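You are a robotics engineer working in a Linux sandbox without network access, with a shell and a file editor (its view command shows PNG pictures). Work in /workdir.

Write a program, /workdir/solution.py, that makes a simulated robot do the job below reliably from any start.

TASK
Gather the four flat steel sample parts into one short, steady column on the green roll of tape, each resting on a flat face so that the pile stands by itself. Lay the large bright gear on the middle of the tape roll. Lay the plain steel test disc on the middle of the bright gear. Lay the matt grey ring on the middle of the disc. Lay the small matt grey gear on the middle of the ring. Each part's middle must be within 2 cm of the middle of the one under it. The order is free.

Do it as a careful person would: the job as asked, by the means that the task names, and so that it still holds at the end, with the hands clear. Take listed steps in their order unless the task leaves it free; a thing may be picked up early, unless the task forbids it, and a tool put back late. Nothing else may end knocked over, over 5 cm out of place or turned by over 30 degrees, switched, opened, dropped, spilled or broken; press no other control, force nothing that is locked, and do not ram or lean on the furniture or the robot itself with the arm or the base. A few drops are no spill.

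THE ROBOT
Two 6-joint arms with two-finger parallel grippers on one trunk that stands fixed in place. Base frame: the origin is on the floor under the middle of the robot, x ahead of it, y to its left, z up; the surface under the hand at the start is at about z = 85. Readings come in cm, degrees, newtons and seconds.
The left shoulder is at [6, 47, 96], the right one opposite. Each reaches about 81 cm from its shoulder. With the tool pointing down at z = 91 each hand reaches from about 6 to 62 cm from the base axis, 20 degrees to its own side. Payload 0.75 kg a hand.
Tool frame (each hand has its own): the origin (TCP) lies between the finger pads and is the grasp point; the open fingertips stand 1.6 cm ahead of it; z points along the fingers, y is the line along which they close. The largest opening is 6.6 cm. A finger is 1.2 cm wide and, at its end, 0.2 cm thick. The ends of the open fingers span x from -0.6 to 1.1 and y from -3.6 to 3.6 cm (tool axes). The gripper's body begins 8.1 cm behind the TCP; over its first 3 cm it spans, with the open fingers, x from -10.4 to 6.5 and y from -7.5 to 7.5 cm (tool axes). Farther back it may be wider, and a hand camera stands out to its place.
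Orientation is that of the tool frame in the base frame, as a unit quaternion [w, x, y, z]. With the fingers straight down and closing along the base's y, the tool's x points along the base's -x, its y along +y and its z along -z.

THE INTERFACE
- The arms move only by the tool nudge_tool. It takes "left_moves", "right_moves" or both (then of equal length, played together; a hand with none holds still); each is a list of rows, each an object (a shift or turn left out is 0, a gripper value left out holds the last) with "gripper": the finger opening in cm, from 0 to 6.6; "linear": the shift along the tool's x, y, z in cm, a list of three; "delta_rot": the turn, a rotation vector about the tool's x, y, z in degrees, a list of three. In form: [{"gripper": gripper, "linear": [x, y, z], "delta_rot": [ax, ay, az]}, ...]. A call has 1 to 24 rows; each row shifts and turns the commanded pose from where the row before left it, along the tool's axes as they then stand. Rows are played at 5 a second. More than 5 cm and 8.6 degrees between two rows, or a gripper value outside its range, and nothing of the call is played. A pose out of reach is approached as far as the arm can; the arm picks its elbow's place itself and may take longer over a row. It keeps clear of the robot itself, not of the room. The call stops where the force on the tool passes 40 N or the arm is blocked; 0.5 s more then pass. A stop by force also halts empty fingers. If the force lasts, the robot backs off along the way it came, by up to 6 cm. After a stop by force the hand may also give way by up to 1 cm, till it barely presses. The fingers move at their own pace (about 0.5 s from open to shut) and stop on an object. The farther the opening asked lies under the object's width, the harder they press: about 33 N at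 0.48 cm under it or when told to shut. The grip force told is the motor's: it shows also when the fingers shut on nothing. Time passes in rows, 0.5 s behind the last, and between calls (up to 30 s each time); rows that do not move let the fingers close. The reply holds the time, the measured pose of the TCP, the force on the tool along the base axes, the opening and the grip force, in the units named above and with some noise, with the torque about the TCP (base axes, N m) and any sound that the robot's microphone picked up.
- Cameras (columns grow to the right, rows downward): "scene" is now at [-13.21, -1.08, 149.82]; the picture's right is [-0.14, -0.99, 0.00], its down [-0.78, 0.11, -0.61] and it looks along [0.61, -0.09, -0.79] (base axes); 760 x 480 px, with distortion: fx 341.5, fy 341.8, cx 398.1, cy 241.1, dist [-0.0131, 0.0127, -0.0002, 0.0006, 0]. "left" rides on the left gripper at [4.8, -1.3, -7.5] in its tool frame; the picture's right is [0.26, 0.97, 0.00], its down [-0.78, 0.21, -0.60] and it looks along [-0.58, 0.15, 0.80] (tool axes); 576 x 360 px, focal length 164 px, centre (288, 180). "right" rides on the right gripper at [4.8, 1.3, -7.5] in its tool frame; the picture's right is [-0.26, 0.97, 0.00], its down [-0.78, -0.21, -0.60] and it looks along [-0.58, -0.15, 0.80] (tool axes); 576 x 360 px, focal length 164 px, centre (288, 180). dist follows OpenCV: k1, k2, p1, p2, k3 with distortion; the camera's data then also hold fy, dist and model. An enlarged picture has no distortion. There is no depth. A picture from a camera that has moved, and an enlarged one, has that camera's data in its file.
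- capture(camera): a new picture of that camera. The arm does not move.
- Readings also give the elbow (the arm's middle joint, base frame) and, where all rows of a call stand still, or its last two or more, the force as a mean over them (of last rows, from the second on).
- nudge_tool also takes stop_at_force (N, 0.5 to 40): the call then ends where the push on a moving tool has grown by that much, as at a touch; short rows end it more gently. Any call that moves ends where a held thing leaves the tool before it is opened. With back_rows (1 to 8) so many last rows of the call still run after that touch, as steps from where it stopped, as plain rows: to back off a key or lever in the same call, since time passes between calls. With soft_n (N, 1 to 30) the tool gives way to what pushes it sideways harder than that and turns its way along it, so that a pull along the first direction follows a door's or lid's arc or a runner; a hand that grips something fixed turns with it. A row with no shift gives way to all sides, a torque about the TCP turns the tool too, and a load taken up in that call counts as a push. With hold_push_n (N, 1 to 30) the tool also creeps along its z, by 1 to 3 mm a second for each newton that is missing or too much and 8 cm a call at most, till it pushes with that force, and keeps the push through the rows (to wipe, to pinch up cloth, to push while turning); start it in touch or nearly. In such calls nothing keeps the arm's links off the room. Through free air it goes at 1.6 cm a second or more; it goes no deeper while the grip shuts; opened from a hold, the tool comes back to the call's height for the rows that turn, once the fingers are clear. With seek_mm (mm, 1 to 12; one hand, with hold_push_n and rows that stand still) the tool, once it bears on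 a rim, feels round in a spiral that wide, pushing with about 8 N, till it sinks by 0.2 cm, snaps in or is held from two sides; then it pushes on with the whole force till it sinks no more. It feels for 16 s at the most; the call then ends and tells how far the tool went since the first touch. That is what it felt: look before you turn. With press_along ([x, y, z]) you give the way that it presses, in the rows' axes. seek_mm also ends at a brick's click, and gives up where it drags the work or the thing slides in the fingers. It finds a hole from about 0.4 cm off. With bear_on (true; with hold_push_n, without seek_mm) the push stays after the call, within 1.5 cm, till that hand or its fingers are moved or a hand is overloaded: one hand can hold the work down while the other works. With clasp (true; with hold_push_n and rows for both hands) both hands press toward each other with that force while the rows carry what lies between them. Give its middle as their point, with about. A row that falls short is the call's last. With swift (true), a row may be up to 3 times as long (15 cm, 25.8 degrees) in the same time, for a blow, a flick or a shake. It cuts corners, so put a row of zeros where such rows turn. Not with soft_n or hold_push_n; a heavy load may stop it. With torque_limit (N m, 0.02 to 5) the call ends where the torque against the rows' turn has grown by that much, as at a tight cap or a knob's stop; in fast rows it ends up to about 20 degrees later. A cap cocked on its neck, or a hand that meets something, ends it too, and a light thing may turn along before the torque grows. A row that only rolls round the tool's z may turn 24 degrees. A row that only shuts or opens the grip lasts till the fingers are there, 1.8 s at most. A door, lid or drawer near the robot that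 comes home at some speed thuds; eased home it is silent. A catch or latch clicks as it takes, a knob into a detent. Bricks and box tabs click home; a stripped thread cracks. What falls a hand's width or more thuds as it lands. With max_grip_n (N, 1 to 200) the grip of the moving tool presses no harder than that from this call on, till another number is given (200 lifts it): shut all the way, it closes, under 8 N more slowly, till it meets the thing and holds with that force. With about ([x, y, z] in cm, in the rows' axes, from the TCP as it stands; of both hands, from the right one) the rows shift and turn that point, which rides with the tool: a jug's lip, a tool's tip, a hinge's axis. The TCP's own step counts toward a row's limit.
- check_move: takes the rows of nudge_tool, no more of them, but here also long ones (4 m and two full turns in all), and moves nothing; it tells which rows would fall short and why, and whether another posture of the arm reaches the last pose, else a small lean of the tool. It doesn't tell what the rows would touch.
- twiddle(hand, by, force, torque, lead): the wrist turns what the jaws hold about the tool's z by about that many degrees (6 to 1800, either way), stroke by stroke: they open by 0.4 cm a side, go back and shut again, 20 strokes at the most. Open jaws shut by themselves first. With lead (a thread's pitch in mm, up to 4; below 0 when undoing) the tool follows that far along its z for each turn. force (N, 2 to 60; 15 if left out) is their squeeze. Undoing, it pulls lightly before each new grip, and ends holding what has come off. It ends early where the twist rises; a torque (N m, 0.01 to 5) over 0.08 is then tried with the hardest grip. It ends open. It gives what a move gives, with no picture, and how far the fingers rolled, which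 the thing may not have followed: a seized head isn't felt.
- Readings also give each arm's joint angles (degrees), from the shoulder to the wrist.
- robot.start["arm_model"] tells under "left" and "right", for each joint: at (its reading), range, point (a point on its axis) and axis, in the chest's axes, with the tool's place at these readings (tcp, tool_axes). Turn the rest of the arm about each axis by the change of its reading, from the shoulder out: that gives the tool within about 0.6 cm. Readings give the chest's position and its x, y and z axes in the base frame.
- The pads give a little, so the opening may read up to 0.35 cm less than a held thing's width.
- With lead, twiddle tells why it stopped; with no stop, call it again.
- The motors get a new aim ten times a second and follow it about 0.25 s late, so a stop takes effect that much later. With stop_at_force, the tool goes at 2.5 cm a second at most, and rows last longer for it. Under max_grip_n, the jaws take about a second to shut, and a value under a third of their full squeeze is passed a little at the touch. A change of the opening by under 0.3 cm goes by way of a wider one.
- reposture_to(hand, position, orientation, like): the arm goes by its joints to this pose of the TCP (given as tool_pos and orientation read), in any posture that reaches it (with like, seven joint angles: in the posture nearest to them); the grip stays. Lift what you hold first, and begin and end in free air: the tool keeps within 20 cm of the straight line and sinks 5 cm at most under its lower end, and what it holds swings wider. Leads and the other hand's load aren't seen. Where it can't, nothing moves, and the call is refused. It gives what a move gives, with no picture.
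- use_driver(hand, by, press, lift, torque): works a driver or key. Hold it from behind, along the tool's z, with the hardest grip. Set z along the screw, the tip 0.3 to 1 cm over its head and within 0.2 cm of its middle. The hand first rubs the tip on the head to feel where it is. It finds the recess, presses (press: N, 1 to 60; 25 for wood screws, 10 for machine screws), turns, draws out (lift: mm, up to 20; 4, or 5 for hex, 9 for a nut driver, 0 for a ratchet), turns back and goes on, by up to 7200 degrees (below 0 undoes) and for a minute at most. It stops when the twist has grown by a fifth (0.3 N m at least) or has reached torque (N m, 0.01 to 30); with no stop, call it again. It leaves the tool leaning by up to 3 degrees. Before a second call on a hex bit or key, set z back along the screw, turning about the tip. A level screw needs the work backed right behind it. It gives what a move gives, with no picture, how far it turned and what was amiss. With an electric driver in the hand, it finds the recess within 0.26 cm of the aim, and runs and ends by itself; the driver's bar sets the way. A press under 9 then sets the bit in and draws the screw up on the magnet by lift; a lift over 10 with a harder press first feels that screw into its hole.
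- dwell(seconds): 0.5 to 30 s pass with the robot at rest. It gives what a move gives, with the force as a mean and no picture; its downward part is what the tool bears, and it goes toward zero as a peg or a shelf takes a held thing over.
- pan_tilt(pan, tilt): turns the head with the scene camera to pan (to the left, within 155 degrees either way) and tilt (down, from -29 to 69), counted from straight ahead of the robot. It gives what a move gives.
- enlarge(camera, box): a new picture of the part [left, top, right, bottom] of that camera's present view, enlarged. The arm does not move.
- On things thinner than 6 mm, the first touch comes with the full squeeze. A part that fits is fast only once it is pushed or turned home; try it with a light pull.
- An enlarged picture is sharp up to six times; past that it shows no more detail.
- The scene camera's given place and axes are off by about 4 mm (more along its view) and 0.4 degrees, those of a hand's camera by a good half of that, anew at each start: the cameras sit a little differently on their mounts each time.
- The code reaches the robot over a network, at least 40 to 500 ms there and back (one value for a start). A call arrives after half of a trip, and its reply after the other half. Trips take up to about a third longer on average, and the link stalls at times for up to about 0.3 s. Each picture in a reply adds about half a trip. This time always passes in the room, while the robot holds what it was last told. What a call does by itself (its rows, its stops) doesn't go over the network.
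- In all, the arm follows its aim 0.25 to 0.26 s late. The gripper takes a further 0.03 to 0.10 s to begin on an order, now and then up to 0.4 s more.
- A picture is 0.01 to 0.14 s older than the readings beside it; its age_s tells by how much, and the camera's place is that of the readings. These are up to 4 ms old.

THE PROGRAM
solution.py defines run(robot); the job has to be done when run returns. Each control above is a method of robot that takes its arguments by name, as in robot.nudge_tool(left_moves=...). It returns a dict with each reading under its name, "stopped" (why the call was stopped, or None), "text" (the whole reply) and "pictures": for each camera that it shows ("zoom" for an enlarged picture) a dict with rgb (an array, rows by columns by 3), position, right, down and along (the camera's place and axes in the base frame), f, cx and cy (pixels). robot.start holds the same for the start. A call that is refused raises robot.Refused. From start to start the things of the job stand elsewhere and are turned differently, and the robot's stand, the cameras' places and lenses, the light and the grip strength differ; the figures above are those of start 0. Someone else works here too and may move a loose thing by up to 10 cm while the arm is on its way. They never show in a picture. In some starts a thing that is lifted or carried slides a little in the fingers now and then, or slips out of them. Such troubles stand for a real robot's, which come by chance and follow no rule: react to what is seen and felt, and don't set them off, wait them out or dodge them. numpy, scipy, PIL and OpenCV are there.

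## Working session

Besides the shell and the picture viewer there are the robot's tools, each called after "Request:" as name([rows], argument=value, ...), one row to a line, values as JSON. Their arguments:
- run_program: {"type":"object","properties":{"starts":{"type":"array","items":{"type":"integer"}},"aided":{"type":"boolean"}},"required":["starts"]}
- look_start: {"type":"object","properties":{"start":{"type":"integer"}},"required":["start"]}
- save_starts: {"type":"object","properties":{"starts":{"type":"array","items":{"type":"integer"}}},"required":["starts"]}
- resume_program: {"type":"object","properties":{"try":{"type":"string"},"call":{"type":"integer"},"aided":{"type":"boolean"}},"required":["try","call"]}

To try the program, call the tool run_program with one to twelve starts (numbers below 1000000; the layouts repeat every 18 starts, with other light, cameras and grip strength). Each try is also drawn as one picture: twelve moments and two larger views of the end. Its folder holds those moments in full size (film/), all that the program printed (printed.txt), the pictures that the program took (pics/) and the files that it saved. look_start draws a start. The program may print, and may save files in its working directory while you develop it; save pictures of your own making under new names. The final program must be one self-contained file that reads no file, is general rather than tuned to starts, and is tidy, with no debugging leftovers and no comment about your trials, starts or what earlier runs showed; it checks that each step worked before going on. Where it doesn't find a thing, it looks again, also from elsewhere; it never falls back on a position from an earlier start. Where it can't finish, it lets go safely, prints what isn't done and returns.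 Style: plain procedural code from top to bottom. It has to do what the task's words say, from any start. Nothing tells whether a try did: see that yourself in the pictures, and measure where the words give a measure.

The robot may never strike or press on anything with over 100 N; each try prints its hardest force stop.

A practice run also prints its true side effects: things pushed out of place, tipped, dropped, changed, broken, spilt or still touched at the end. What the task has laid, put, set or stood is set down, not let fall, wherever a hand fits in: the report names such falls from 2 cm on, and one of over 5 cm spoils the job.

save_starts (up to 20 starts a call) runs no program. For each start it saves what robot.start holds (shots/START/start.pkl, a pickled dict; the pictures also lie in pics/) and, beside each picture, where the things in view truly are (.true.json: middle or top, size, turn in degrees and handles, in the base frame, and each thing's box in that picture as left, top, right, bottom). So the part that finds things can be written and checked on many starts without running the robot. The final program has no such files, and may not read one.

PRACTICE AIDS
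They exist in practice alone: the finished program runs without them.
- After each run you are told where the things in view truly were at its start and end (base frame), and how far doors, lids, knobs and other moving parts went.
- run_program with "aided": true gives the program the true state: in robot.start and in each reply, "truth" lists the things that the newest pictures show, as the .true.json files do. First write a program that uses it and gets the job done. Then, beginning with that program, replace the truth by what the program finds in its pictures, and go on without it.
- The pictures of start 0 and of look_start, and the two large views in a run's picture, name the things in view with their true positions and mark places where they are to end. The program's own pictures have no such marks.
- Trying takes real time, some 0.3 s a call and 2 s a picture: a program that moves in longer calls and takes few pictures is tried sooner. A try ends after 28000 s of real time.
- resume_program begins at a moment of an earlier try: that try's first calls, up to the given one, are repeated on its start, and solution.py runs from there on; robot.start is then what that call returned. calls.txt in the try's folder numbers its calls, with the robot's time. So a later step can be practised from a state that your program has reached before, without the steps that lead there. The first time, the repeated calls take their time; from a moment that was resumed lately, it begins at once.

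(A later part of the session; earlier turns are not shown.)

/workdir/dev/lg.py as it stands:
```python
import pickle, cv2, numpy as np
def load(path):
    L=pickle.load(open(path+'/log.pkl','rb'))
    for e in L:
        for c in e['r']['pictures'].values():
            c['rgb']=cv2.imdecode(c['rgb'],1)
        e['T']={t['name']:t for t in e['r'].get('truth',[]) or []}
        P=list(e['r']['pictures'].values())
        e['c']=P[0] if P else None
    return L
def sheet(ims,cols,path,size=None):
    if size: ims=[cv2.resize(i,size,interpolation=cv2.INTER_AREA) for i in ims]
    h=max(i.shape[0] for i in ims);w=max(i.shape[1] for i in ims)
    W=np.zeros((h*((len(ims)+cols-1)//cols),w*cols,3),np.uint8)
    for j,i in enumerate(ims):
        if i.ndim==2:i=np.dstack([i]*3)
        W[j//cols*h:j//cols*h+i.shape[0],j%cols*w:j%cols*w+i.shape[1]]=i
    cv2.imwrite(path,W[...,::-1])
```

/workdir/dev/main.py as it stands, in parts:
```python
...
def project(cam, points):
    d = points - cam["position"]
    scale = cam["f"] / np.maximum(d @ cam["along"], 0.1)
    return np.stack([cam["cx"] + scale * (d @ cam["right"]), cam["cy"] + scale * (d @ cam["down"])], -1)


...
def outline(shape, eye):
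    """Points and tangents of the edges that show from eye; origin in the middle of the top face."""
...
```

View /workdir/pics/a.png

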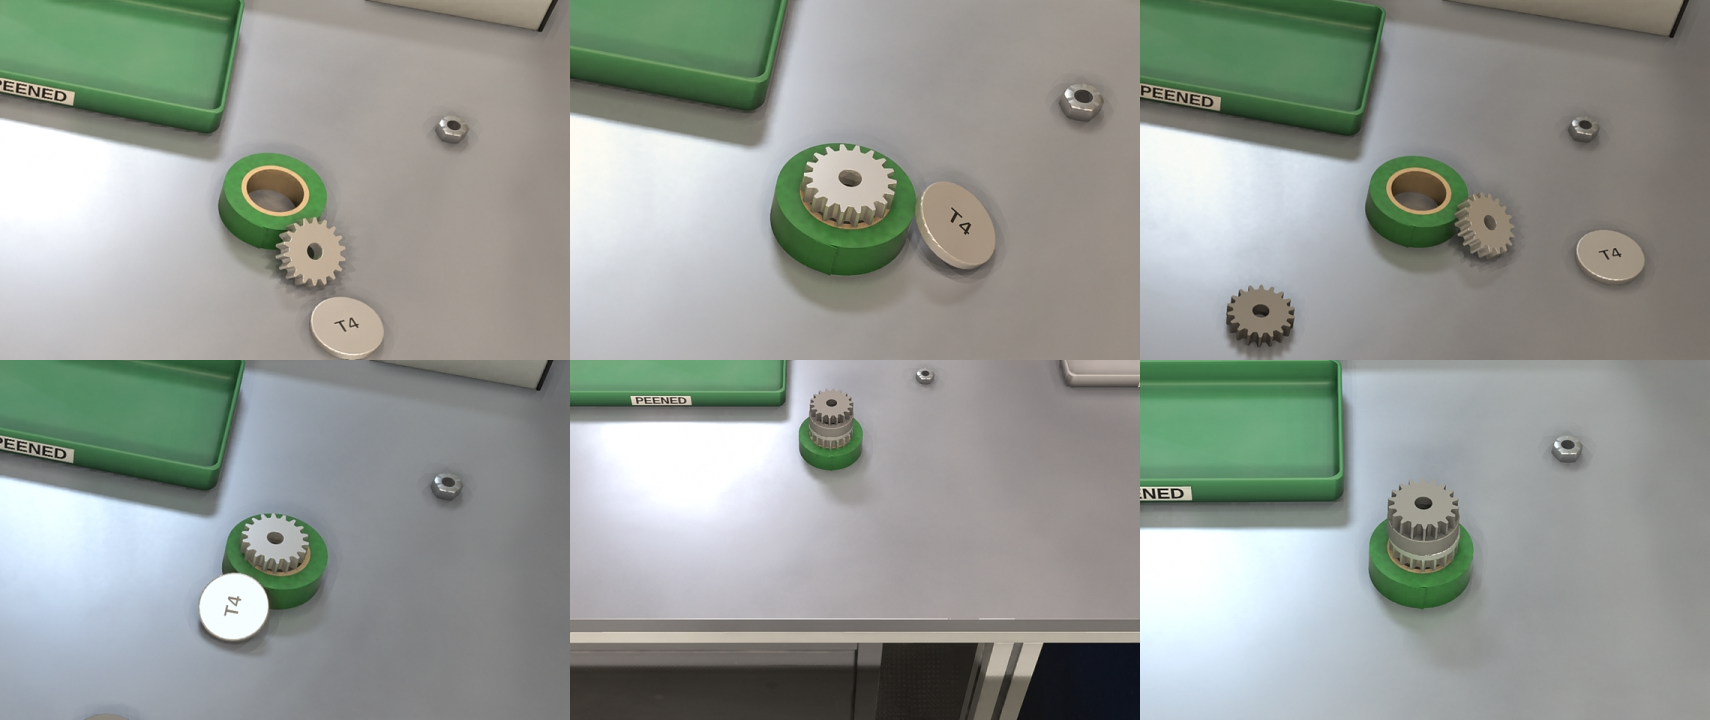

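```bash
cd /workdir/dev; cat > stats.py <<'E'
import sys,glob,re,pickle,numpy as np
np.set_printoptions(precision=2,suppress=True,linewidth=200)
N=['insulating tape','bright gear','test disc','matt ring','matt gear']; H=[1.9,1,.5,1.2,1]
from collections import defaultdict
S=defaultdict(list)
for pre in sys.argv[1:]:
  for r in sorted(glob.glob(f'../runs/{pre}_*')):
    L,P=pickle.load(open(r+'/log.pkl','rb'))
    tapecalls={e['cam']['call'] for e in L if e['tag']=='locate' and e['shape']=='tape' and e['loose']}
    for e in L:
        if e['tag']=='bench': first=True;firstp=True;n=len(e['pile'])+1;S['margin%d'%(n-1)].append(e['margin'])
        if e['tag']=='locate' and e['loose'] and e['cam']['position'][2]<130:
            f=e['fit'];tilt=np.degrees(np.arccos(min(1,f['axes'][:,2]@e['axes'][:,2])));d=f['place']-e['middle']
            if e['shape']=='tape':
                S['tape q'].append(f['quality'])
                if first and e['truth']:
                    S['arrive gap'].append(e['truth'][N[min(n,4)]]['centre'][2]-H[min(n,4)]/2-85-sum(H[:n]));S['tape1 dxy'].append(np.hypot(*d[:2]));S['tape1 dz'].append(d[2]);S['tape1 tilt'].append(tilt)
                if not first: S['tapeN tilt'].append(tilt);S['tapeN d'].append(np.linalg.norm(d))
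                first=False
            elif e['cam']['call'] in tapecalls:
                S['held q '+e['shape']].append(f['quality']);S['held d'].append(np.linalg.norm(d));S['held tilt'].append(tilt)
                if np.linalg.norm(d)>0.4 or tilt>4 or f['quality']<0.4: print(r[8:],e['cam']['call'],'held',e['shape'],d,round(tilt,1),round(f['quality'],2))
            else:
                S['pick q '+e['shape']].append(f['quality'])
                if f['quality']>0.4:
                    k='pick1' if firstp else 'pickN'
                    S[k+' dxy'].append(np.hypot(*d[:2]));S[k+' dz'].append(d[2]);S[k+' tilt'].append(tilt)
                    if not firstp and tilt>3: print(r[8:],e['cam']['call'],'pick',e['shape'],d,round(tilt,1),round(f['quality'],2))
                firstp=False
for k in sorted(S): print(k.ljust(12),len(S[k]),np.percentile(S[k],[0,2,10,50,90,98,100]))
E
python3 stats.py 006 007
```

```text
006_start11 79 held ring [ 0.09  0.17 -0.3 ] 4.8 0.51
006_start11 81 held ring [-0.38 -0.28  0.36] 4.7 0.5
006_start11 83 held ring [ 0.14  0.19 -0.32] 4.8 0.53
006_start11 85 held ring [-0.32 -0.23  0.37] 4.8 0.54
006_start13 37 pick disc [ 0.85  0.17 -0.54] 5.8 0.86
006_start7 127 held gear [-0.08 -0.03 -0.28] 8.7 0.7
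007_start20 90 held disc [-0.29 -0.24 -0.01] 5.1 0.59
007_start20 92 held disc [ 0.21  0.18 -0.06] 5.5 0.74
007_start20 108 pick ring [ 0.15 -0.13 -0.2 ] 5.6 0.47
007_start20 110 pick ring [-0.2   0.24  0.22] 5.7 0.52
007_start20 122 held ring [-0.01 -0.18 -0.24] 5.5 0.51
007_start20 143 held gear [-0.14 -0.15 -0.07] 5.9 0.65
007_start21 37 pick disc [ 0.78  0.08 -0.19] 6.6 0.71
007_start22 132 held ring [ 0.13 -0.16 -0.3 ] 5.5 0.56
007_start22 134 held ring [-0.27  0.17  0.29] 5.1 0.53
007_start22 136 held ring [ 0.13 -0.22 -0.29] 5.0 0.57
007_start24 39 pick disc [ 0.4   0.66 -0.15] 5.9 0.85
007_start24 73 pick ring [ 0.21  0.27 -0.37] 4.8 0.58
007_start24 75 pick ring [-0.07 -0.34  0.28] 5.0 0.59
007_start24 97 pick ring [ 0.2   0.27 -0.34] 4.6 0.59
007_start24 99 pick ring [-0.09 -0.32  0.27] 5.0 0.6
007_start24 101 pick ring [ 0.06  0.27 -0.31] 5.0 0.58
007_start24 121 pick ring [ 0.2   0.28 -0.33] 4.7 0.59
007_start24 123 pick ring [-0.1  -0.37  0.24] 5.0 0.58
007_start24 183 pick ring [ 0.2   0.27 -0.36] 4.7 0.57
007_start24 185 pick ring [-0.09 -0.35  0.28] 5.1 0.6
007_start24 187 pick ring [ 0.02  0.28 -0.3 ] 5.1 0.56
007_start24 191 held ring [-0.35 -0.54  0.27] 5.6 0.51
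arrive gap   69 [-2.95  1.75  2.04  2.4   2.6   2.9   3.2 ]
held d       257 [0.02 0.03 0.05 0.1  0.21 0.38 0.7 ]
held q disc  59 [0.56 0.58 0.63 0.69 0.74 0.76 0.76]
held q gear  135 [0.51 0.56 0.61 0.69 0.73 0.74 0.77]
held q ring  63 [0.46 0.48 0.49 0.52 0.57 0.59 0.6 ]
held tilt    257 [0.   0.   0.   0.91 2.79 5.42 8.7 ]
margin0      35 [0.02 0.09 0.13 0.39 0.44 0.49 0.52]
margin1      36 [0.41 0.41 0.48 0.59 0.66 0.68 0.69]
margin2      27 [0.22 0.23 0.24 0.29 0.39 0.42 0.43]
margin3      19 [0.21 0.23 0.26 0.46 0.52 0.56 0.57]
margin4      16 [0.23 0.24 0.31 0.45 0.53 0.54 0.54]
pick q disc  155 [0.08 0.54 0.61 0.73 0.83 0.88 0.9 ]
pick q gear  219 [0.06 0.55 0.65 0.74 0.78 0.81 0.82]
pick q ring  143 [0.47 0.49 0.54 0.57 0.64 0.7  0.73]
pick1 dxy    105 [0.07 0.15 0.25 0.73 1.52 1.96 2.11]
pick1 dz     105 [-1.01 -0.84 -0.61 -0.02  0.4   0.57  1.03]
pick1 tilt   105 [0.08 0.1  0.32 1.3  3.72 5.72 6.52]
pickN dxy    408 [0.   0.   0.01 0.04 0.17 0.34 0.86]
pickN dz     408 [-0.54 -0.2  -0.06 -0.    0.07  0.16  0.28]
pickN tilt   408 [0.   0.02 0.04 0.19 1.06 5.02 6.62]
tape q       257 [0.35 0.37 0.38 0.41 0.48 0.59 0.68]
tape1 dxy    69 [0.08 0.08 0.31 0.8  1.26 1.61 1.72]
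tape1 dz     69 [-0.23 -0.13 -0.1  -0.02  0.11  0.19  0.58]
tape1 tilt   69 [0.12 0.22 0.31 0.78 1.44 1.75 3.41]
tapeN d      188 [0.   0.01 0.02 0.03 0.07 0.14 0.17]
tapeN tilt   188 [0.   0.02 0.05 0.12 0.26 0.57 1.31]
```

```bash
cd /workdir/dev; cat > ov.py <<'E'
import sys,glob,pickle,numpy as np,cv2
import main as M
from lg import sheet
_C={}
def log(run):
    if run not in _C: _C[run]=pickle.load(open(f'/workdir/runs/{run}/log.pkl','rb'))
    return _C[run]
def cam_of(run,e): return dict(e['cam'],rgb=cv2.imdecode(log(run)[1][e['cam']['call']],1))
def entry(run,call,shape): return [e for e in log(run)[0] if e['tag']=='locate' and e['cam']['call']==call and e['shape']==shape][0]
def draw(cam,fit,z=2,size=(560,400)):
    p,t=M.outline(fit['shape'],(cam['position']-fit['place'])@fit['axes'])
    uv=M.project(cam,fit['place']+p@fit['axes'].T)
    z=min(size[0]/np.ptp(uv[:,0]),size[1]/np.ptp(uv[:,1]))/1.3
    c=(uv.min(0)+uv.max(0))/2; o=np.array(size)/2-c*z
    im=cv2.warpAffine(cam['rgb'],np.array([[z,0,o[0]+z/2-.5],[0,z,o[1]+z/2-.5]]),size,flags=cv2.INTER_CUBIC)
    for q in uv*z+o: cv2.circle(im,(int(q[0]),int(q[1])),1,(255,0,0),-1)
    cv2.putText(im,f"q={fit['quality']:.2f}",(5,20),0,0.6,(255,255,0),2)
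    return im
if __name__=='__main__':
    ims=[]
    for a in sys.argv[1:]:
        run,call,shape=a.split(':');e=entry(run,int(call),shape)
        ims.append(draw(cam_of(run,e),e['fit']))
    sheet(ims,3,'../pics/a.png')
E
python3 ov.py 007_start24:97:ring 007_start24:99:ring 006_start11:81:ring 007_start21:35:disc 007_start20:90:disc 006_start7:127:gear; du -sh ../runs/007_start24/log.pkl
```

```text
94M	../runs/007_start24/log.pkl
```

View /workdir/pics/a.png

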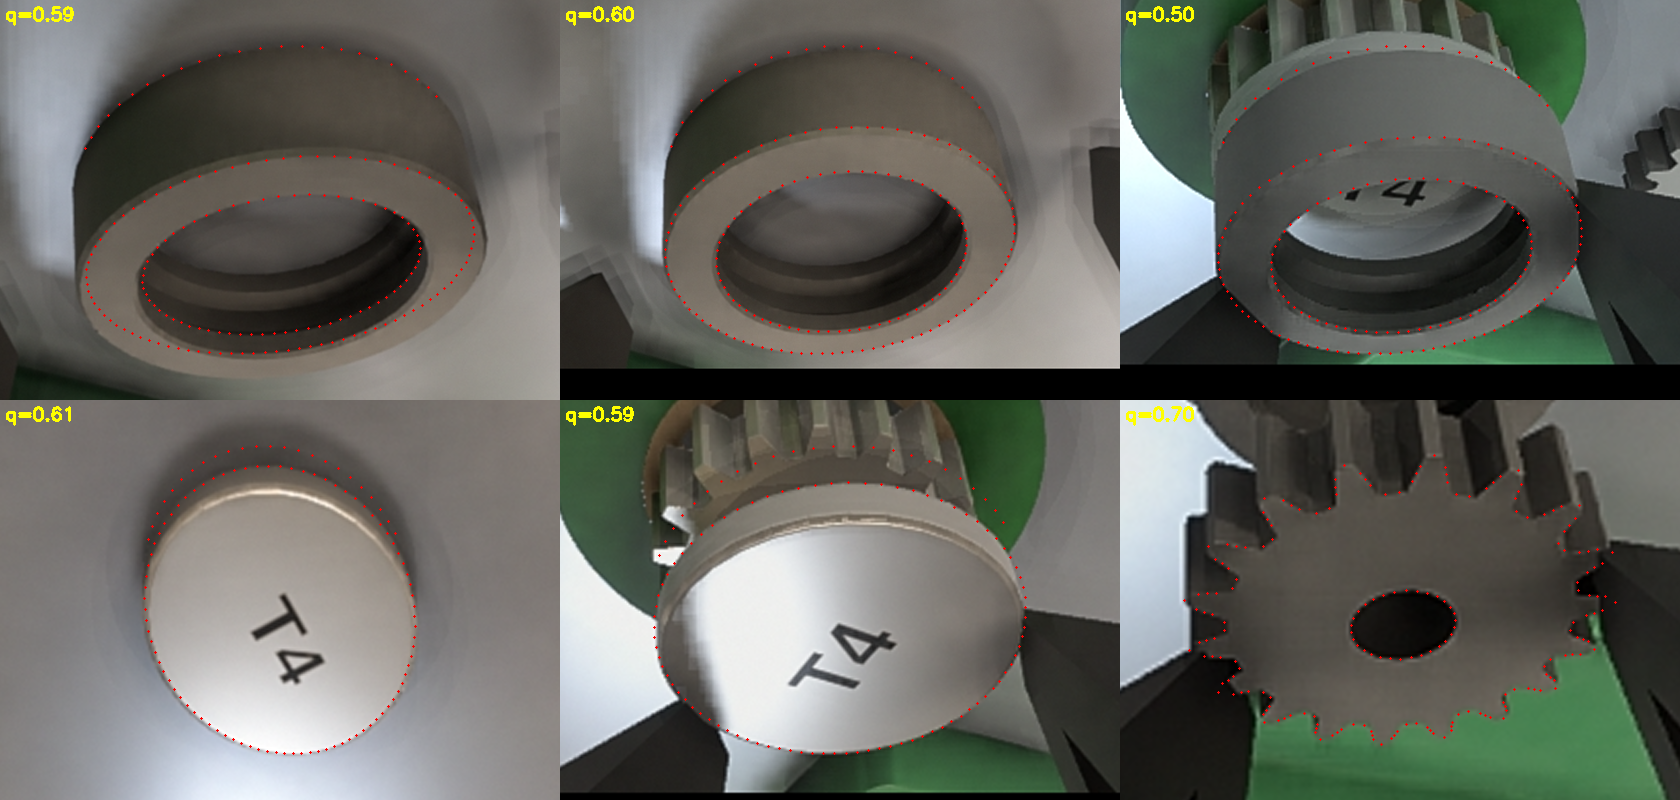

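```bash
cd /workdir/dev; ls -la; cat build.sh; wc main.py; cat hook.py; cat drop.py; df -h /workdir
```

```text
total 180
drwxr-xr-x 2 agent agent  4096 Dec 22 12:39 .
drwxr-xr-x 7 agent agent  4096 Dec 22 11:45 ..
-rwxr-xr-x 1 agent agent   253 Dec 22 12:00 build.sh
-rw-r--r-- 1 agent agent   737 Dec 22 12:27 drop.py
-rwxr-xr-x 1 agent agent   418 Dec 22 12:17 ev.sh
-rw-r--r-- 1 agent agent  4071 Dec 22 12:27 hook.py
-rw-r--r-- 1 agent agent   794 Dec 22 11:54 kin.py
-rw-r--r-- 1 agent agent   785 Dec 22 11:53 lg.py
-rw-r--r-- 1 agent agent 30909 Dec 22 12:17 main.py
-rw-r--r-- 1 agent agent 26185 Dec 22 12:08 main_v1.py
-rw-r--r-- 1 agent agent 30909 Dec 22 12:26 main_v2.py
-rw-r--r-- 1 agent agent  1185 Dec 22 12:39 ov.py
-rw-r--r-- 1 agent agent   718 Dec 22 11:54 rect.py
-rw-r--r-- 1 agent agent   855 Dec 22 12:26 slips.py
-rw-r--r-- 1 agent agent  2107 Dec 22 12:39 stats.py
-rw-r--r-- 1 agent agent  1894 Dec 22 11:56 t1.py
-rw-r--r-- 1 agent agent   841 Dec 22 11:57 t2.py
-rw-r--r-- 1 agent agent  2692 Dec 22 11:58 t3.py
-rw-r--r-- 1 agent agent  1685 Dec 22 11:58 t4.py
-rw-r--r-- 1 agent agent   367 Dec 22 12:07 t5.py
-rw-r--r-- 1 agent agent   396 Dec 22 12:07 t6.py
-rw-r--r-- 1 agent agent  1040 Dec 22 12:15 t7.py
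-rw-r--r-- 1 agent agent   477 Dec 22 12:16 t8.py
-rw-r--r-- 1 agent agent  7352 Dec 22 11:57 vis.py
#!/bin/bash
cd /workdir/dev
if [ "$1" = clean ]; then cp main.py ../solution.py; else (cat main.py; sed "s/__VERBOSE__/${1:-0}/" hook.py; [ -n "$2" ] && cat $2) > ../solution.py; fi
python3 -c "import ast;ast.parse(open('/workdir/solution.py').read())"
  702  4026 30909 main.py


# ---- development logging ----
import pickle as _pk
np.set_printoptions(linewidth=220, suppress=True, precision=2)
_LOG = []
_TRUTH = {}
_N = [0]
_VERBOSE = __VERBOSE__
def _enc(c):
    return dict(c, rgb=cv2.imencode('.png', c['rgb'])[1])
class _Spy:
    def __init__(s, r):
        s.r = r; s.start = r.start; s.Refused = r.Refused
    def __getattr__(s, n):
        def call(**k):
            out = getattr(s.r, n)(**k); _N[0] += 1
            for t in out.get('truth') or []:
                if 'foot_top_z' in t: _TRUTH[t['name']] = t
            for c in out['pictures'].values(): c['call'] = _N[0]
            if n == 'nudge_tool':
                h = 'left' if 'left_moves' in k else 'right'
                extra = [l for l in out['text'].split('\n') if not l.startswith(('left_', 'right_', 'time', 'chest', 'head', 'left joints', 'right joints'))]
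                if extra or any('gripper' in r for r in k[h + '_moves']):
                    print(f'  #{_N[0]} t={out["time"]} {h} w={out[h+"_gripper_width"]} g={out[h+"_grasp_force"]} F={out[h+"_wrist_force"]}', extra)
            return out
        return call
def _tr():
    return ' '.join(f"{n.split()[0][0]}{n.split()[1][0]}{_TRUTH[n]['centre']}/{_TRUTH[n]['tilt']}" for n in ('insulating tape', 'bright gear', 'test disc', 'matt ring', 'matt gear') if n in _TRUTH)
def _wrap(name, after):
    if name not in globals(): return
    f = globals()[name]
    def g(*a, **k):
        out = f(*a, **k); after(out, *a, **k); return out
    globals()[name] = g
_PICS = {}
def _locate(fit, cam, shape, middle, reach, axes=LEVEL, loose=True, **k):
    if cam['call'] not in _PICS: _PICS[cam['call']] = _enc(cam)['rgb']
    _LOG.append(dict(tag='locate', cam={a: b for a, b in cam.items() if a != 'rgb'}, shape=shape, middle=middle, reach=reach, axes=axes, loose=loose, k=k, fit=dict(fit), truth=dict(_TRUTH)))
    if loose: print(f"  #{cam['call']} fit {shape} s={fit['score']:.2f} q={fit['quality']:.2f} at {fit['place']} d={fit['place']-middle} tilt={np.degrees(fit['axes'][:2,2])}", _tr() if shape == 'tape' else '')
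_wrap('locate', _locate)
def _move(ok, robot, arm, poses, *a, **k):
    print(f"  #{_N[0]} move {arm['hand']} {ok} to {poses[-1][0]} err {arm['tip']-poses[-1][0]} rot {turn_of(arm['axes'] @ poses[-1][1].T).round(1)} elbow {arm['joints'][2]:.0f} w={arm['opening']}")
    if _VERBOSE and 'debug' in arm: print('        run', arm['debug'][0].round(1), 'lag', arm['debug'][1], 'up', arm['lag_up'], 'down', arm['lag_down'])
    _LOG.append(dict(tag='move', hand=arm['hand'], ok=ok, joints=arm['joints'], up=arm.get('lag_up'), down=arm.get('lag_down'), debug=arm.get('debug'), err=arm['tip']-poses[-1][0], goal=poses[-1][0], k=k))
_wrap('move', _move)
_wrap('calibrate', lambda ok, robot, arm: print('calibrate', arm['hand'], ok, arm['mount_error']))
def _bench(b, *a, **k):
    if b is None: return print('BENCH none', _tr())
    print(f"BENCH #{_N[0]} tape {b['tape']} pile {b['pile']} m={b['margin']:.2f} top {b['top']['place']-b['tape']} edge {b['edge']}", [(n, p['place'].round(1).tolist()[:2], round(float(p['score']), 2)) + ((round(float(flank_brightness(p))),) if p['shape'] == 'gear' else ()) for n, p in b['loose'].items()], '\n      TRUE', _tr())
    _LOG.append(dict(tag='bench', clutter=b['clutter'], pile=b['pile'], margin=b['margin'], call=_N[0], truth=dict(_TRUTH)))
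_wrap('look_at_bench', _bench)
_wrap('plan_grasp', lambda p, arms, bench, part, goal: print('PLAN', part['shape'], p and (p[0]['hand'], 'swing', round(bearing(p[1][:, 2]) - bearing(part['place'] - p[0]['shoulder'])), 'lean', round(180 - slope_of(p[1])), 'room', round(float(clearance(bench, part['place'] - SHAPES[part['shape']]['height'] * UP, p[1])), 2))))
_wrap('pick', lambda h, *a: print('PICK', h and (h['offset'], round(float(h['height_error']), 2))))
_wrap('lay', lambda h, *a: print('LAY', h))
_wrap('set_aside', lambda h, *a: print('ASIDE', a[-1]))
_run = run
def run(robot):
    try:
        _run(_Spy(robot))
    finally:
        print('-' * 1990)
        _pk.dump((_LOG, _PICS), open('log.pkl', 'wb'))

# ---- development: let parts go over the rim of the pile ----
_carry = carry
_DROP = dict(rng=None, n=0, last=False)
def carry(robot, arm, held, foot, *a, **k):
    if _DROP['rng'] is None: _DROP['rng'] = np.random.default_rng(int(robot.start['pictures']['scene']['f'] * 1000))
    rng = _DROP['rng']
    if foot[2] > BENCH + 1 and _DROP['n'] < 4 and apart(held_place(arm, held), foot) > 5 and rng.random() < 0.5:
        _DROP['n'] += 1
        d = rng.uniform(2.2, 4.6)
        print('DROP', held['shape'], round(d, 1))
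        _carry(robot, arm, held, foot + d * unit(at_height(held_place(arm, held) - foot, 0)), *a, **k)
        set_fingers(robot, arm, OPEN)
        return False
    return _carry(robot, arm, held, foot, *a, **k)
Filesystem      Size  Used Avail Use% Mounted on
/dev/vda        252G  3.6G   78G   5% /
```

```bash
cd /workdir/dev; sed -n 1,420p main.py
```

```text
"""Stack the bright gear, the test disc, the matt ring and the matt gear on the green roll of tape.

Lengths are in cm and angles in degrees. The place of a thing is the middle of its top face.
"""
import itertools

import cv2
import numpy as np
from scipy import fft, ndimage
from scipy.spatial import cKDTree
from scipy.spatial.transform import Rotation

UP = np.array([0.0, 0.0, 1.0])
LEVEL = np.eye(3)
FINGERS_DOWN = np.diag([-1.0, 1.0, -1.0])
BENCH = 85.0

SHAPES = {
    "tape": dict(radius=3.1, height=1.9, circles=(3.1, 2.07, 1.72)),
    "gear": dict(radius=2.05, height=1.0, circles=(0.5,)),
    "ring": dict(radius=2.1, height=1.2, circles=(2.09, 1.51)),
    "disc": dict(radius=2.08, height=0.5, circles=(2.05,)),
}
TEETH = 18
TOOTH = [(-10.0, 1.68), (-6.0, 1.68), (-2.0, 2.05), (2.0, 2.05), (6.0, 1.68), (10.0, 1.68)]
NAMES = ["tape", "bright gear", "test disc", "matt ring", "matt gear"]
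COLUMN = ["tape", "gear", "disc", "ring", "gear"]
HEIGHTS = np.array([SHAPES[shape]["height"] for shape in COLUMN])
OFF_CENTRE = 0.8

OPEN = 6.6
TIP = np.array([0.8, 0.0, 1.6])
JOINTS = [0, 1, 3, 4, 5, 6]
FRICTION_LAG = np.array([0.15, 1.15, 0.45, 0, 0.15, 0])
LEAST_STRETCH, EASY_STRETCH, FULL_STRETCH = 15.0, 54.5, 57.8
LEANS = range(28, 43, 2)
GRID = 16
VIEWS = [(0, 50, 21), (-15, 45, 26), (15, 55, 24)]


# Geometry

def unit(v):
    return v / np.linalg.norm(v, axis=-1, keepdims=True)


def turn(vector):
    return Rotation.from_rotvec(vector, degrees=True).as_matrix()


def turn_of(matrix):
    return Rotation.from_matrix(matrix).as_rotvec(degrees=True)


def levelling(normal):
    return Rotation.align_vectors([UP], [normal])[0].as_matrix()


def slope_of(axes):
    return np.degrees(np.arccos(np.clip(axes[2, 2], -1, 1)))


def spoke(degrees):
    a = np.radians(degrees)
    return np.stack([np.cos(a), np.sin(a), np.zeros_like(a)], -1)


def bearing(vector):
    return np.degrees(np.arctan2(vector[1], vector[0]))


def apart(a, b):
    return np.linalg.norm((a - b)[..., :2], axis=-1)


def at_height(place, z):
    return np.array([place[0], place[1], z])


def along_sight(eye, place, z):
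    return eye + (place - eye) * (z - eye[2]) / (place[2] - eye[2])


def leaning(heading, lean):
    return turn([0, 0, heading]) @ turn([0, -lean, 0]) @ FINGERS_DOWN


# Fitting outlines to pictures

def project(cam, points):
    d = points - cam["position"]
    scale = cam["f"] / np.maximum(d @ cam["along"], 0.1)
    return np.stack([cam["cx"] + scale * (d @ cam["right"]), cam["cy"] + scale * (d @ cam["down"])], -1)


def moved_camera(cam, position, axes):
    return dict(cam, position=position, right=axes[:, 0], down=axes[:, 1], along=axes[:, 2])


def camera_axes(cam):
    return np.column_stack([cam["right"], cam["down"], cam["along"]])


def sample(image, uv):
    uv = (uv - 0.5).astype(np.float32)
    return cv2.remap(image, uv[..., 0], uv[..., 1], cv2.INTER_LINEAR, borderMode=cv2.BORDER_REPLICATE)


def in_picture(cam, uv, margin=3):
    rows, columns = cam["rgb"].shape[:2]
    return np.all((uv > margin) & (uv < (columns - margin, rows - margin)), axis=-1)


def log_image(cam, blur):
    return np.log(cv2.GaussianBlur(cam["rgb"].astype(np.float32), (0, 0), blur) + 25)


def enlarged(robot, name, cam, points):
    """An enlarged picture of the named camera that takes in the points."""
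    size = np.array(cam["rgb"].shape[1::-1])
    uv = project(cam, points)
    half = size * np.clip((np.ptp(uv, axis=0) / size).max(), 1 / 6, 1) / 2
    middle = np.clip((uv.min(0) + uv.max(0)) / 2, half, size - half)
    box = np.round([middle - half, middle + half]).astype(int).ravel().tolist()
    return robot.enlarge(camera=name, box=box)["pictures"]["zoom"]


def cage(place, radius, below, above):
    rim = place + radius * spoke(np.arange(0, 360, 30))
    return np.vstack([rim - below * UP, rim + above * UP])


def outline(shape, eye):
    """Points and tangents of the edges that show from eye; origin in the middle of the top face."""
    size = SHAPES[shape]
    points, tangents = [], []
    for radius in size["circles"]:
        angles = np.linspace(0, 360, int(36 * radius) + 12, endpoint=False)
        points.append(radius * spoke(angles))
        tangents.append(spoke(angles + 90))
    if shape == "gear":
        angles = np.arange(TEETH) * 360 / TEETH
        for (a0, r0), (a1, r1) in zip(TOOTH, TOOTH[1:]):
            start, end = r0 * spoke(angles + a0), r1 * spoke(angles + a1)
            for share in (0.3, 0.5, 0.7) if r0 != r1 else (0.5,):
                points.append(start + share * (end - start))
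                tangents.append(unit(end - start))
    else:
        angles = bearing(eye) + np.linspace(-60, 60, 24)
        points.append(size["radius"] * spoke(angles) - size["height"] * UP)
        tangents.append(spoke(angles + 90))
    return np.vstack(points), np.vstack(tangents)


def edge_field(cam, middle, axes, half):
    """Edge directions, as doubled angles, of the picture laid flat on a plane."""
    nx, ny = (fft.next_fast_len(int(2 * h * GRID)) for h in half)
    x, y = np.meshgrid((np.arange(nx) - nx // 2) / GRID, (np.arange(ny) - ny // 2) / GRID, indexing="ij")
    places = middle + x[..., None] * axes[:, 0] + y[..., None] * axes[:, 1]
    uv = project(cam, places)
    per_cm = cam["f"] / np.linalg.norm(middle - cam["position"])
    flat = sample(log_image(cam, max(0.6, 0.4 * per_cm / GRID)), uv)
    gx, gy = np.gradient(flat, axis=(0, 1))
    field = ((gx + 1j * gy) ** 2).mean(-1) * in_picture(cam, uv)
    return (field / (np.abs(field) + 0.02 ** 2)).astype(np.complex64), places


def match(spectrum, points, tangents):
    stamp = np.zeros(spectrum.shape, np.complex64)
    cells = np.round(points[:, :2] * GRID).astype(int) % spectrum.shape
    tangents = unit(tangents)
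    np.add.at(stamp, (cells[:, 0], cells[:, 1]), -(tangents[:, 0] + 1j * tangents[:, 1]) ** 2)
    return fft.ifft2(spectrum * np.conj(fft.fft2(stamp))).real / len(points)


def spins(shape):
    return [turn([0, 0, k * 360 / TEETH / 5]) for k in range(5 if shape == "gear" else 1)]


def search(cam, shape, middle, axes, reach, tilts, scales):
    eye = cam["position"]
    half = reach + SHAPES[shape]["radius"] + 2.5
    field, places = edge_field(cam, middle, axes, (half, half))
    spectrum = fft.fft2(field)
    near = np.linalg.norm(places - middle, axis=-1) <= reach
    points, tangents = outline(shape, (eye - middle) @ axes)
    home = (middle - eye) @ axes
    found = []
    for tilt, scale, spin in itertools.product(tilts, scales, spins(shape)):
        lie = axes @ tilt @ spin
        rays = (scale * (middle - eye) + np.stack([points, points + 0.01 * tangents]) @ lie.T) @ axes
        flat = rays * home[2] / rays[..., 2:] - home
        score = match(spectrum, flat[0], flat[1] - flat[0]) * near
        best = np.unravel_index(score.argmax(), score.shape)
        found.append((score[best], eye + scale * (places[best] - eye), lie))
    return sorted(found, key=lambda item: -item[0])


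def nearest_edges(image, uv, normals, width):
    offsets = np.arange(-int(4 * width), int(4 * width) + 1) / 2
    profile = sample(image, uv[:, None] + offsets[None, :, None] * normals[:, None])
    slope = np.sqrt((np.gradient(profile, 0.5, axis=1) ** 2).mean(-1))
    left, mid, right = slope[:, :-2], slope[:, 1:-1], slope[:, 2:]
    merit = np.sqrt(mid) * (mid >= left) * (mid > right) * np.exp(-0.5 * (offsets[1:-1] / width) ** 2)
    best = np.arange(len(uv)), merit.argmax(1)
    left, mid, right = left[best], mid[best], right[best]
    miss = offsets[best[1] + 1] + 0.25 * (left - right) / np.minimum(left - 2 * mid + right, -1e-6)
    return miss, mid ** 2 / (mid ** 2 + 0.012 ** 2) * (merit[best] > 0)


def refine(cam, points, tangents, middle, axes, freedom):
    """Pull an outline onto the picture's edges; freedom is the expected error of the six pose values."""
    image = log_image(cam, 0.9)
    per_cm = cam["f"] / np.linalg.norm(middle + axes @ points.mean(0) - cam["position"])
    prior = np.diag(4 / np.square(freedom))
    total = np.zeros(6)
    for span in (0.16, 0.12, 0.08, 0.06, 0.05):
        width = np.clip(span * per_cm, 1.5, 20)
        offsets = points @ axes.T
        uv = project(cam, middle + offsets)
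        normals = unit(project(cam, middle + offsets + 0.01 * tangents @ axes.T) - uv)[:, ::-1] * (1, -1)
        miss, trust = nearest_edges(image, uv, normals, width)
        shift = np.stack([((project(cam, middle + offsets + 0.01 * e) - uv) * normals).sum(1) / 0.01 for e in LEVEL], 1)
        jacobian = np.hstack([shift, np.radians(np.cross(offsets, shift))])
        step = np.zeros(6)
        for _ in range(6):
            weight = trust * in_picture(cam, uv) / (1 + (2 * (miss - jacobian @ step) / width) ** 2) ** 2
            step = np.linalg.solve(jacobian.T * weight @ jacobian + prior, jacobian.T @ (weight * miss) - prior @ total)
        total += step
        middle, axes = middle + step[:3], turn(step[3:]) @ axes
    return dict(quality=weight.mean(), place=middle, axes=axes)


def locate(cam, shape, middle, reach, axes=LEVEL, loose=True):
    """The best fit of a shape near middle; unless loose, its height and slope are taken as given."""
    angles, scales = ((-4, 0, 4), (0.94, 1, 1.06)) if loose else ((0,), (1,))
    tilts = [turn([a, b, 0]) for a in angles for b in angles]
    freedom = (2, 2, 2, 8, 8, 8) if loose else (2, 2, 0.001, 0.01, 0.01, 8)
    guesses = search(cam, shape, middle, axes, reach, tilts, scales)[:5]
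    fits = [refine(cam, *outline(shape, (cam["position"] - place) @ lie), place, lie, freedom) for _, place, lie in guesses]
    return dict(max(fits, key=lambda fit: fit["quality"]), score=guesses[0][0], shape=shape, cam=cam)


# Looking over the bench

def colour_at(cam, points):
    return np.median(sample(cam["rgb"], project(cam, points)[None])[0], axis=0)


def is_green(cam, place):
    red, green, blue = colour_at(cam, place + 2.7 * spoke(bearing(cam["position"] - place) + np.arange(-90, 91, 10)))
    return green > 1.2 * max(red, blue)


def scan(cam, middle, half):
    """Everything in a picture that looks like one of the shapes lying on the bench."""
    found = []
    for shape, least in (("tape", 0.35), ("gear", 0.45), ("ring", 0.68), ("disc", 0.65)):
        field, places = edge_field(cam, at_height(middle, BENCH + SHAPES[shape]["height"]), LEVEL, half)
        spectrum = fft.fft2(field)
        points, tangents = outline(shape, UP)
        top = points[:, 2] == 0
        score = np.max([match(spectrum, points[top] @ spin.T, tangents[top] @ spin.T) for spin in spins(shape)], 0)
        peaks = (score == ndimage.maximum_filter(score, GRID)) & (score > least)
        for place, value in zip(places[peaks], score[peaks]):
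            whole = in_picture(cam, project(cam, cage(place, 3.2, 2, 0))).all()
            if whole and (shape != "tape" or is_green(cam, place)):
                found.append(dict(locate(cam, shape, place, 0.3, loose=False), score=value))
    return found


def clutter_in(cam, middle, half):
    """Places on the bench where the picture shows the edge of something."""
    field, places = edge_field(cam, at_height(middle, BENCH), LEVEL, half)
    busy = ndimage.uniform_filter((np.abs(field) > 0.8).astype(float), GRID // 2) > 0.15
    return places[::GRID // 2, ::GRID // 2][busy[::GRID // 2, ::GRID // 2]]


def flank_brightness(gear):
    cam, place = gear["cam"], gear["place"]
    rim = place + 1.95 * spoke(bearing(cam["position"] - place) + np.arange(-50, 51, 1))
    return colour_at(cam, np.vstack([rim - depth * UP for depth in (0.3, 0.5, 0.7)])).mean()


def front_edge(clutter):
    """The x of the bench's front edge: the farthest line that runs right across."""
    width = np.ptp(clutter[:, 1])
    lines = [x for x in np.arange(15, 45, 0.5)
             if len(set(clutter[abs(clutter[:, 0] - x) < 0.75, 1].round())) > 0.8 * width]
    return max(lines, default=clutter[:, 0].min())


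def distinct_parts(found):
    parts = []
    for shape in ("gear", "ring", "disc"):
        for thing in sorted(found, key=lambda item: -item["score"]):
            if thing["shape"] == shape and all(apart(thing["place"], other["place"]) > 2.5 for other in parts):
                parts.append(thing)
    return parts


def number_parts(parts, memory):
    """The parts by their number in the column. The two gears differ in how bright their flanks are."""
    shines = [flank_brightness(part) for part in parts if part["shape"] == "gear"]
    if len(shines) > 1:
        memory["shine"] = np.mean(shines[:2])
    numbered = {}
    for part in parts:
        if part["shape"] != "gear":
            numbered.setdefault(COLUMN.index(part["shape"]), part)
        elif "shine" in memory:
            numbered.setdefault(1 if flank_brightness(part) > memory["shine"] else 4, part)
    return numbered


def in_line(part, place, within):
    return apart(along_sight(part["cam"]["position"], part["place"], place[2]), place) < within


def read_pile(tape, numbers):
    """Which of these parts lie on the tape, and the fit of the uppermost thing."""
    options = [(tape["score"] + tape["quality"] - 1.3, [], tape)]
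    for count in range(1, len(numbers) + 1):
        pile = numbers[:count]
        top = locate(tape["cam"], COLUMN[pile[-1]], tape["place"] + HEIGHTS[pile].sum() * UP, 3, loose=False)
        options.append((top["score"] + top["quality"] - 1.0, pile, top))
    return max(options, key=lambda option: option[0])


def look_at_bench(robot, memory, view):
    """What stands where: the tape, the parts on it, the loose parts and whatever else is in the way."""
    robot.pan_tilt(pan=view[0], tilt=view[1])
    scene = robot.capture(camera="scene")["pictures"]["scene"]
    found, clutter = [], []
    for y in (24, -3, -30):
        middle = np.array([42, y, BENCH])
        cam = enlarged(robot, "scene", scene, cage(middle, view[2], 0, 0))
        found += scan(cam, middle, (view[2] + 3, 30))
        clutter.append(clutter_in(cam, middle, (24, 18)))
    tapes = [thing for thing in found if thing["shape"] == "tape"]
    if not tapes:
        return None
    place = max(tapes, key=lambda item: item["quality"])["place"]
    tape = locate(enlarged(robot, "scene", scene, cage(place, 6, 2, 4)), "tape", place, 1, loose=False)
    parts = [part for part in distinct_parts(found) if not in_line(part, tape["place"], 3.5)]
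    away = number_parts([part for part in parts if not in_line(part, tape["place"] + 2.5 * UP, 4)], memory)
    margin, pile, top = read_pile(tape, sorted(memory["carried"] - set(away)))
    loose = number_parts([part for part in parts if not in_line(part, top["place"], 1.5)], memory)
    clutter = np.vstack(clutter)
    edge = front_edge(clutter)
    return dict(tape=tape["place"], pile=pile, top=top, margin=margin, loose=loose, edge=edge,
                clutter=clutter[clutter[:, 0] > edge + 1])


# Moving the arms

def tool_pose(reply, hand):
    w, x, y, z = reply[hand + "_orientation"]
    return np.array(reply[hand + "_tool_pos"], float), Rotation.from_quat([x, y, z, w]).as_matrix()


def forward(arm, joints):
    """The TCP's place and axes at these joint angles, and their change per degree."""
    model = arm["model"]
    origin, axes = arm["chest"]
    lines = []
    for index, angle in zip(JOINTS, joints):
        axis, point = unit(axes @ model["axis"][index]), origin + axes @ model["point"][index]
        lines.append((axis, point))
        swing = turn(axis * (angle - model["at"][index]))
        origin, axes = point + swing @ (origin - point), swing @ axes
    tcp = origin + axes @ model["tcp"]
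    jacobian = np.array([np.r_[np.radians(np.cross(axis, tcp - point)), axis] for axis, point in lines]).T
    return tcp, turn(turn_of(axes @ np.transpose(model["tool_axes"]))), jacobian


def inverse(arm, tcp, axes, joints):
    for _ in range(5):
        place, lie, jacobian = forward(arm, joints)
        error = np.r_[tcp - place, turn_of(axes @ lie.T)]
        joints = joints + np.linalg.solve(jacobian.T @ jacobian + 1e-4 * np.eye(6), jacobian.T @ error)
    return joints


def note_pose(arm, tcp, axes):
    arm["joints"] = inverse(arm, tcp, axes, arm["joints"])
    arm["tip"], arm["axes"] = tcp + axes @ TIP, arm["skew"] @ axes


def note_reply(arm, reply):
    arm["joints"] = np.array(reply[arm["hand"] + "_joint angles"])[JOINTS]
    arm["opening"] = reply[arm["hand"] + "_gripper_width"]
    note_pose(arm, *tool_pose(reply, arm["hand"]))


def new_arm(start, hand):
    tcp, axes = tool_pose(start, hand)
    cam, model = start["pictures"][hand], start["arm_model"][hand]
    chest = np.array(start["chest position"]), np.transpose(start["chest axes"])
    arm = dict(hand=hand, model=model, chest=chest, shoulder=chest[0] + chest[1] @ model["point"][1],
               aim=(tcp, FINGERS_DOWN), lag_up=FRICTION_LAG.copy(), lag_down=-FRICTION_LAG, skew=LEVEL, camera=cam,
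               mount=((cam["position"] - tcp) @ axes, axes.T @ camera_axes(cam)), mount_error=np.zeros(3))
    note_reply(arm, start)
    return arm


def play(robot, arm, rows):
    """Play rows; False if they were cut short."""
    for first in range(0, len(rows), 24):
        reply = robot.nudge_tool(**{arm["hand"] + "_moves": rows[first:first + 24]})
        note_reply(arm, reply)
        if reply["stopped"] or "out of reach" in reply["text"]:
            arm["aim"] = tool_pose(reply, arm["hand"])
            return False
    return True


def rows_to(arm, joints):
    (start, lie), (tcp, axes) = arm["aim"], forward(arm, joints)[:2]
    swing = turn_of(lie.T @ axes)
```

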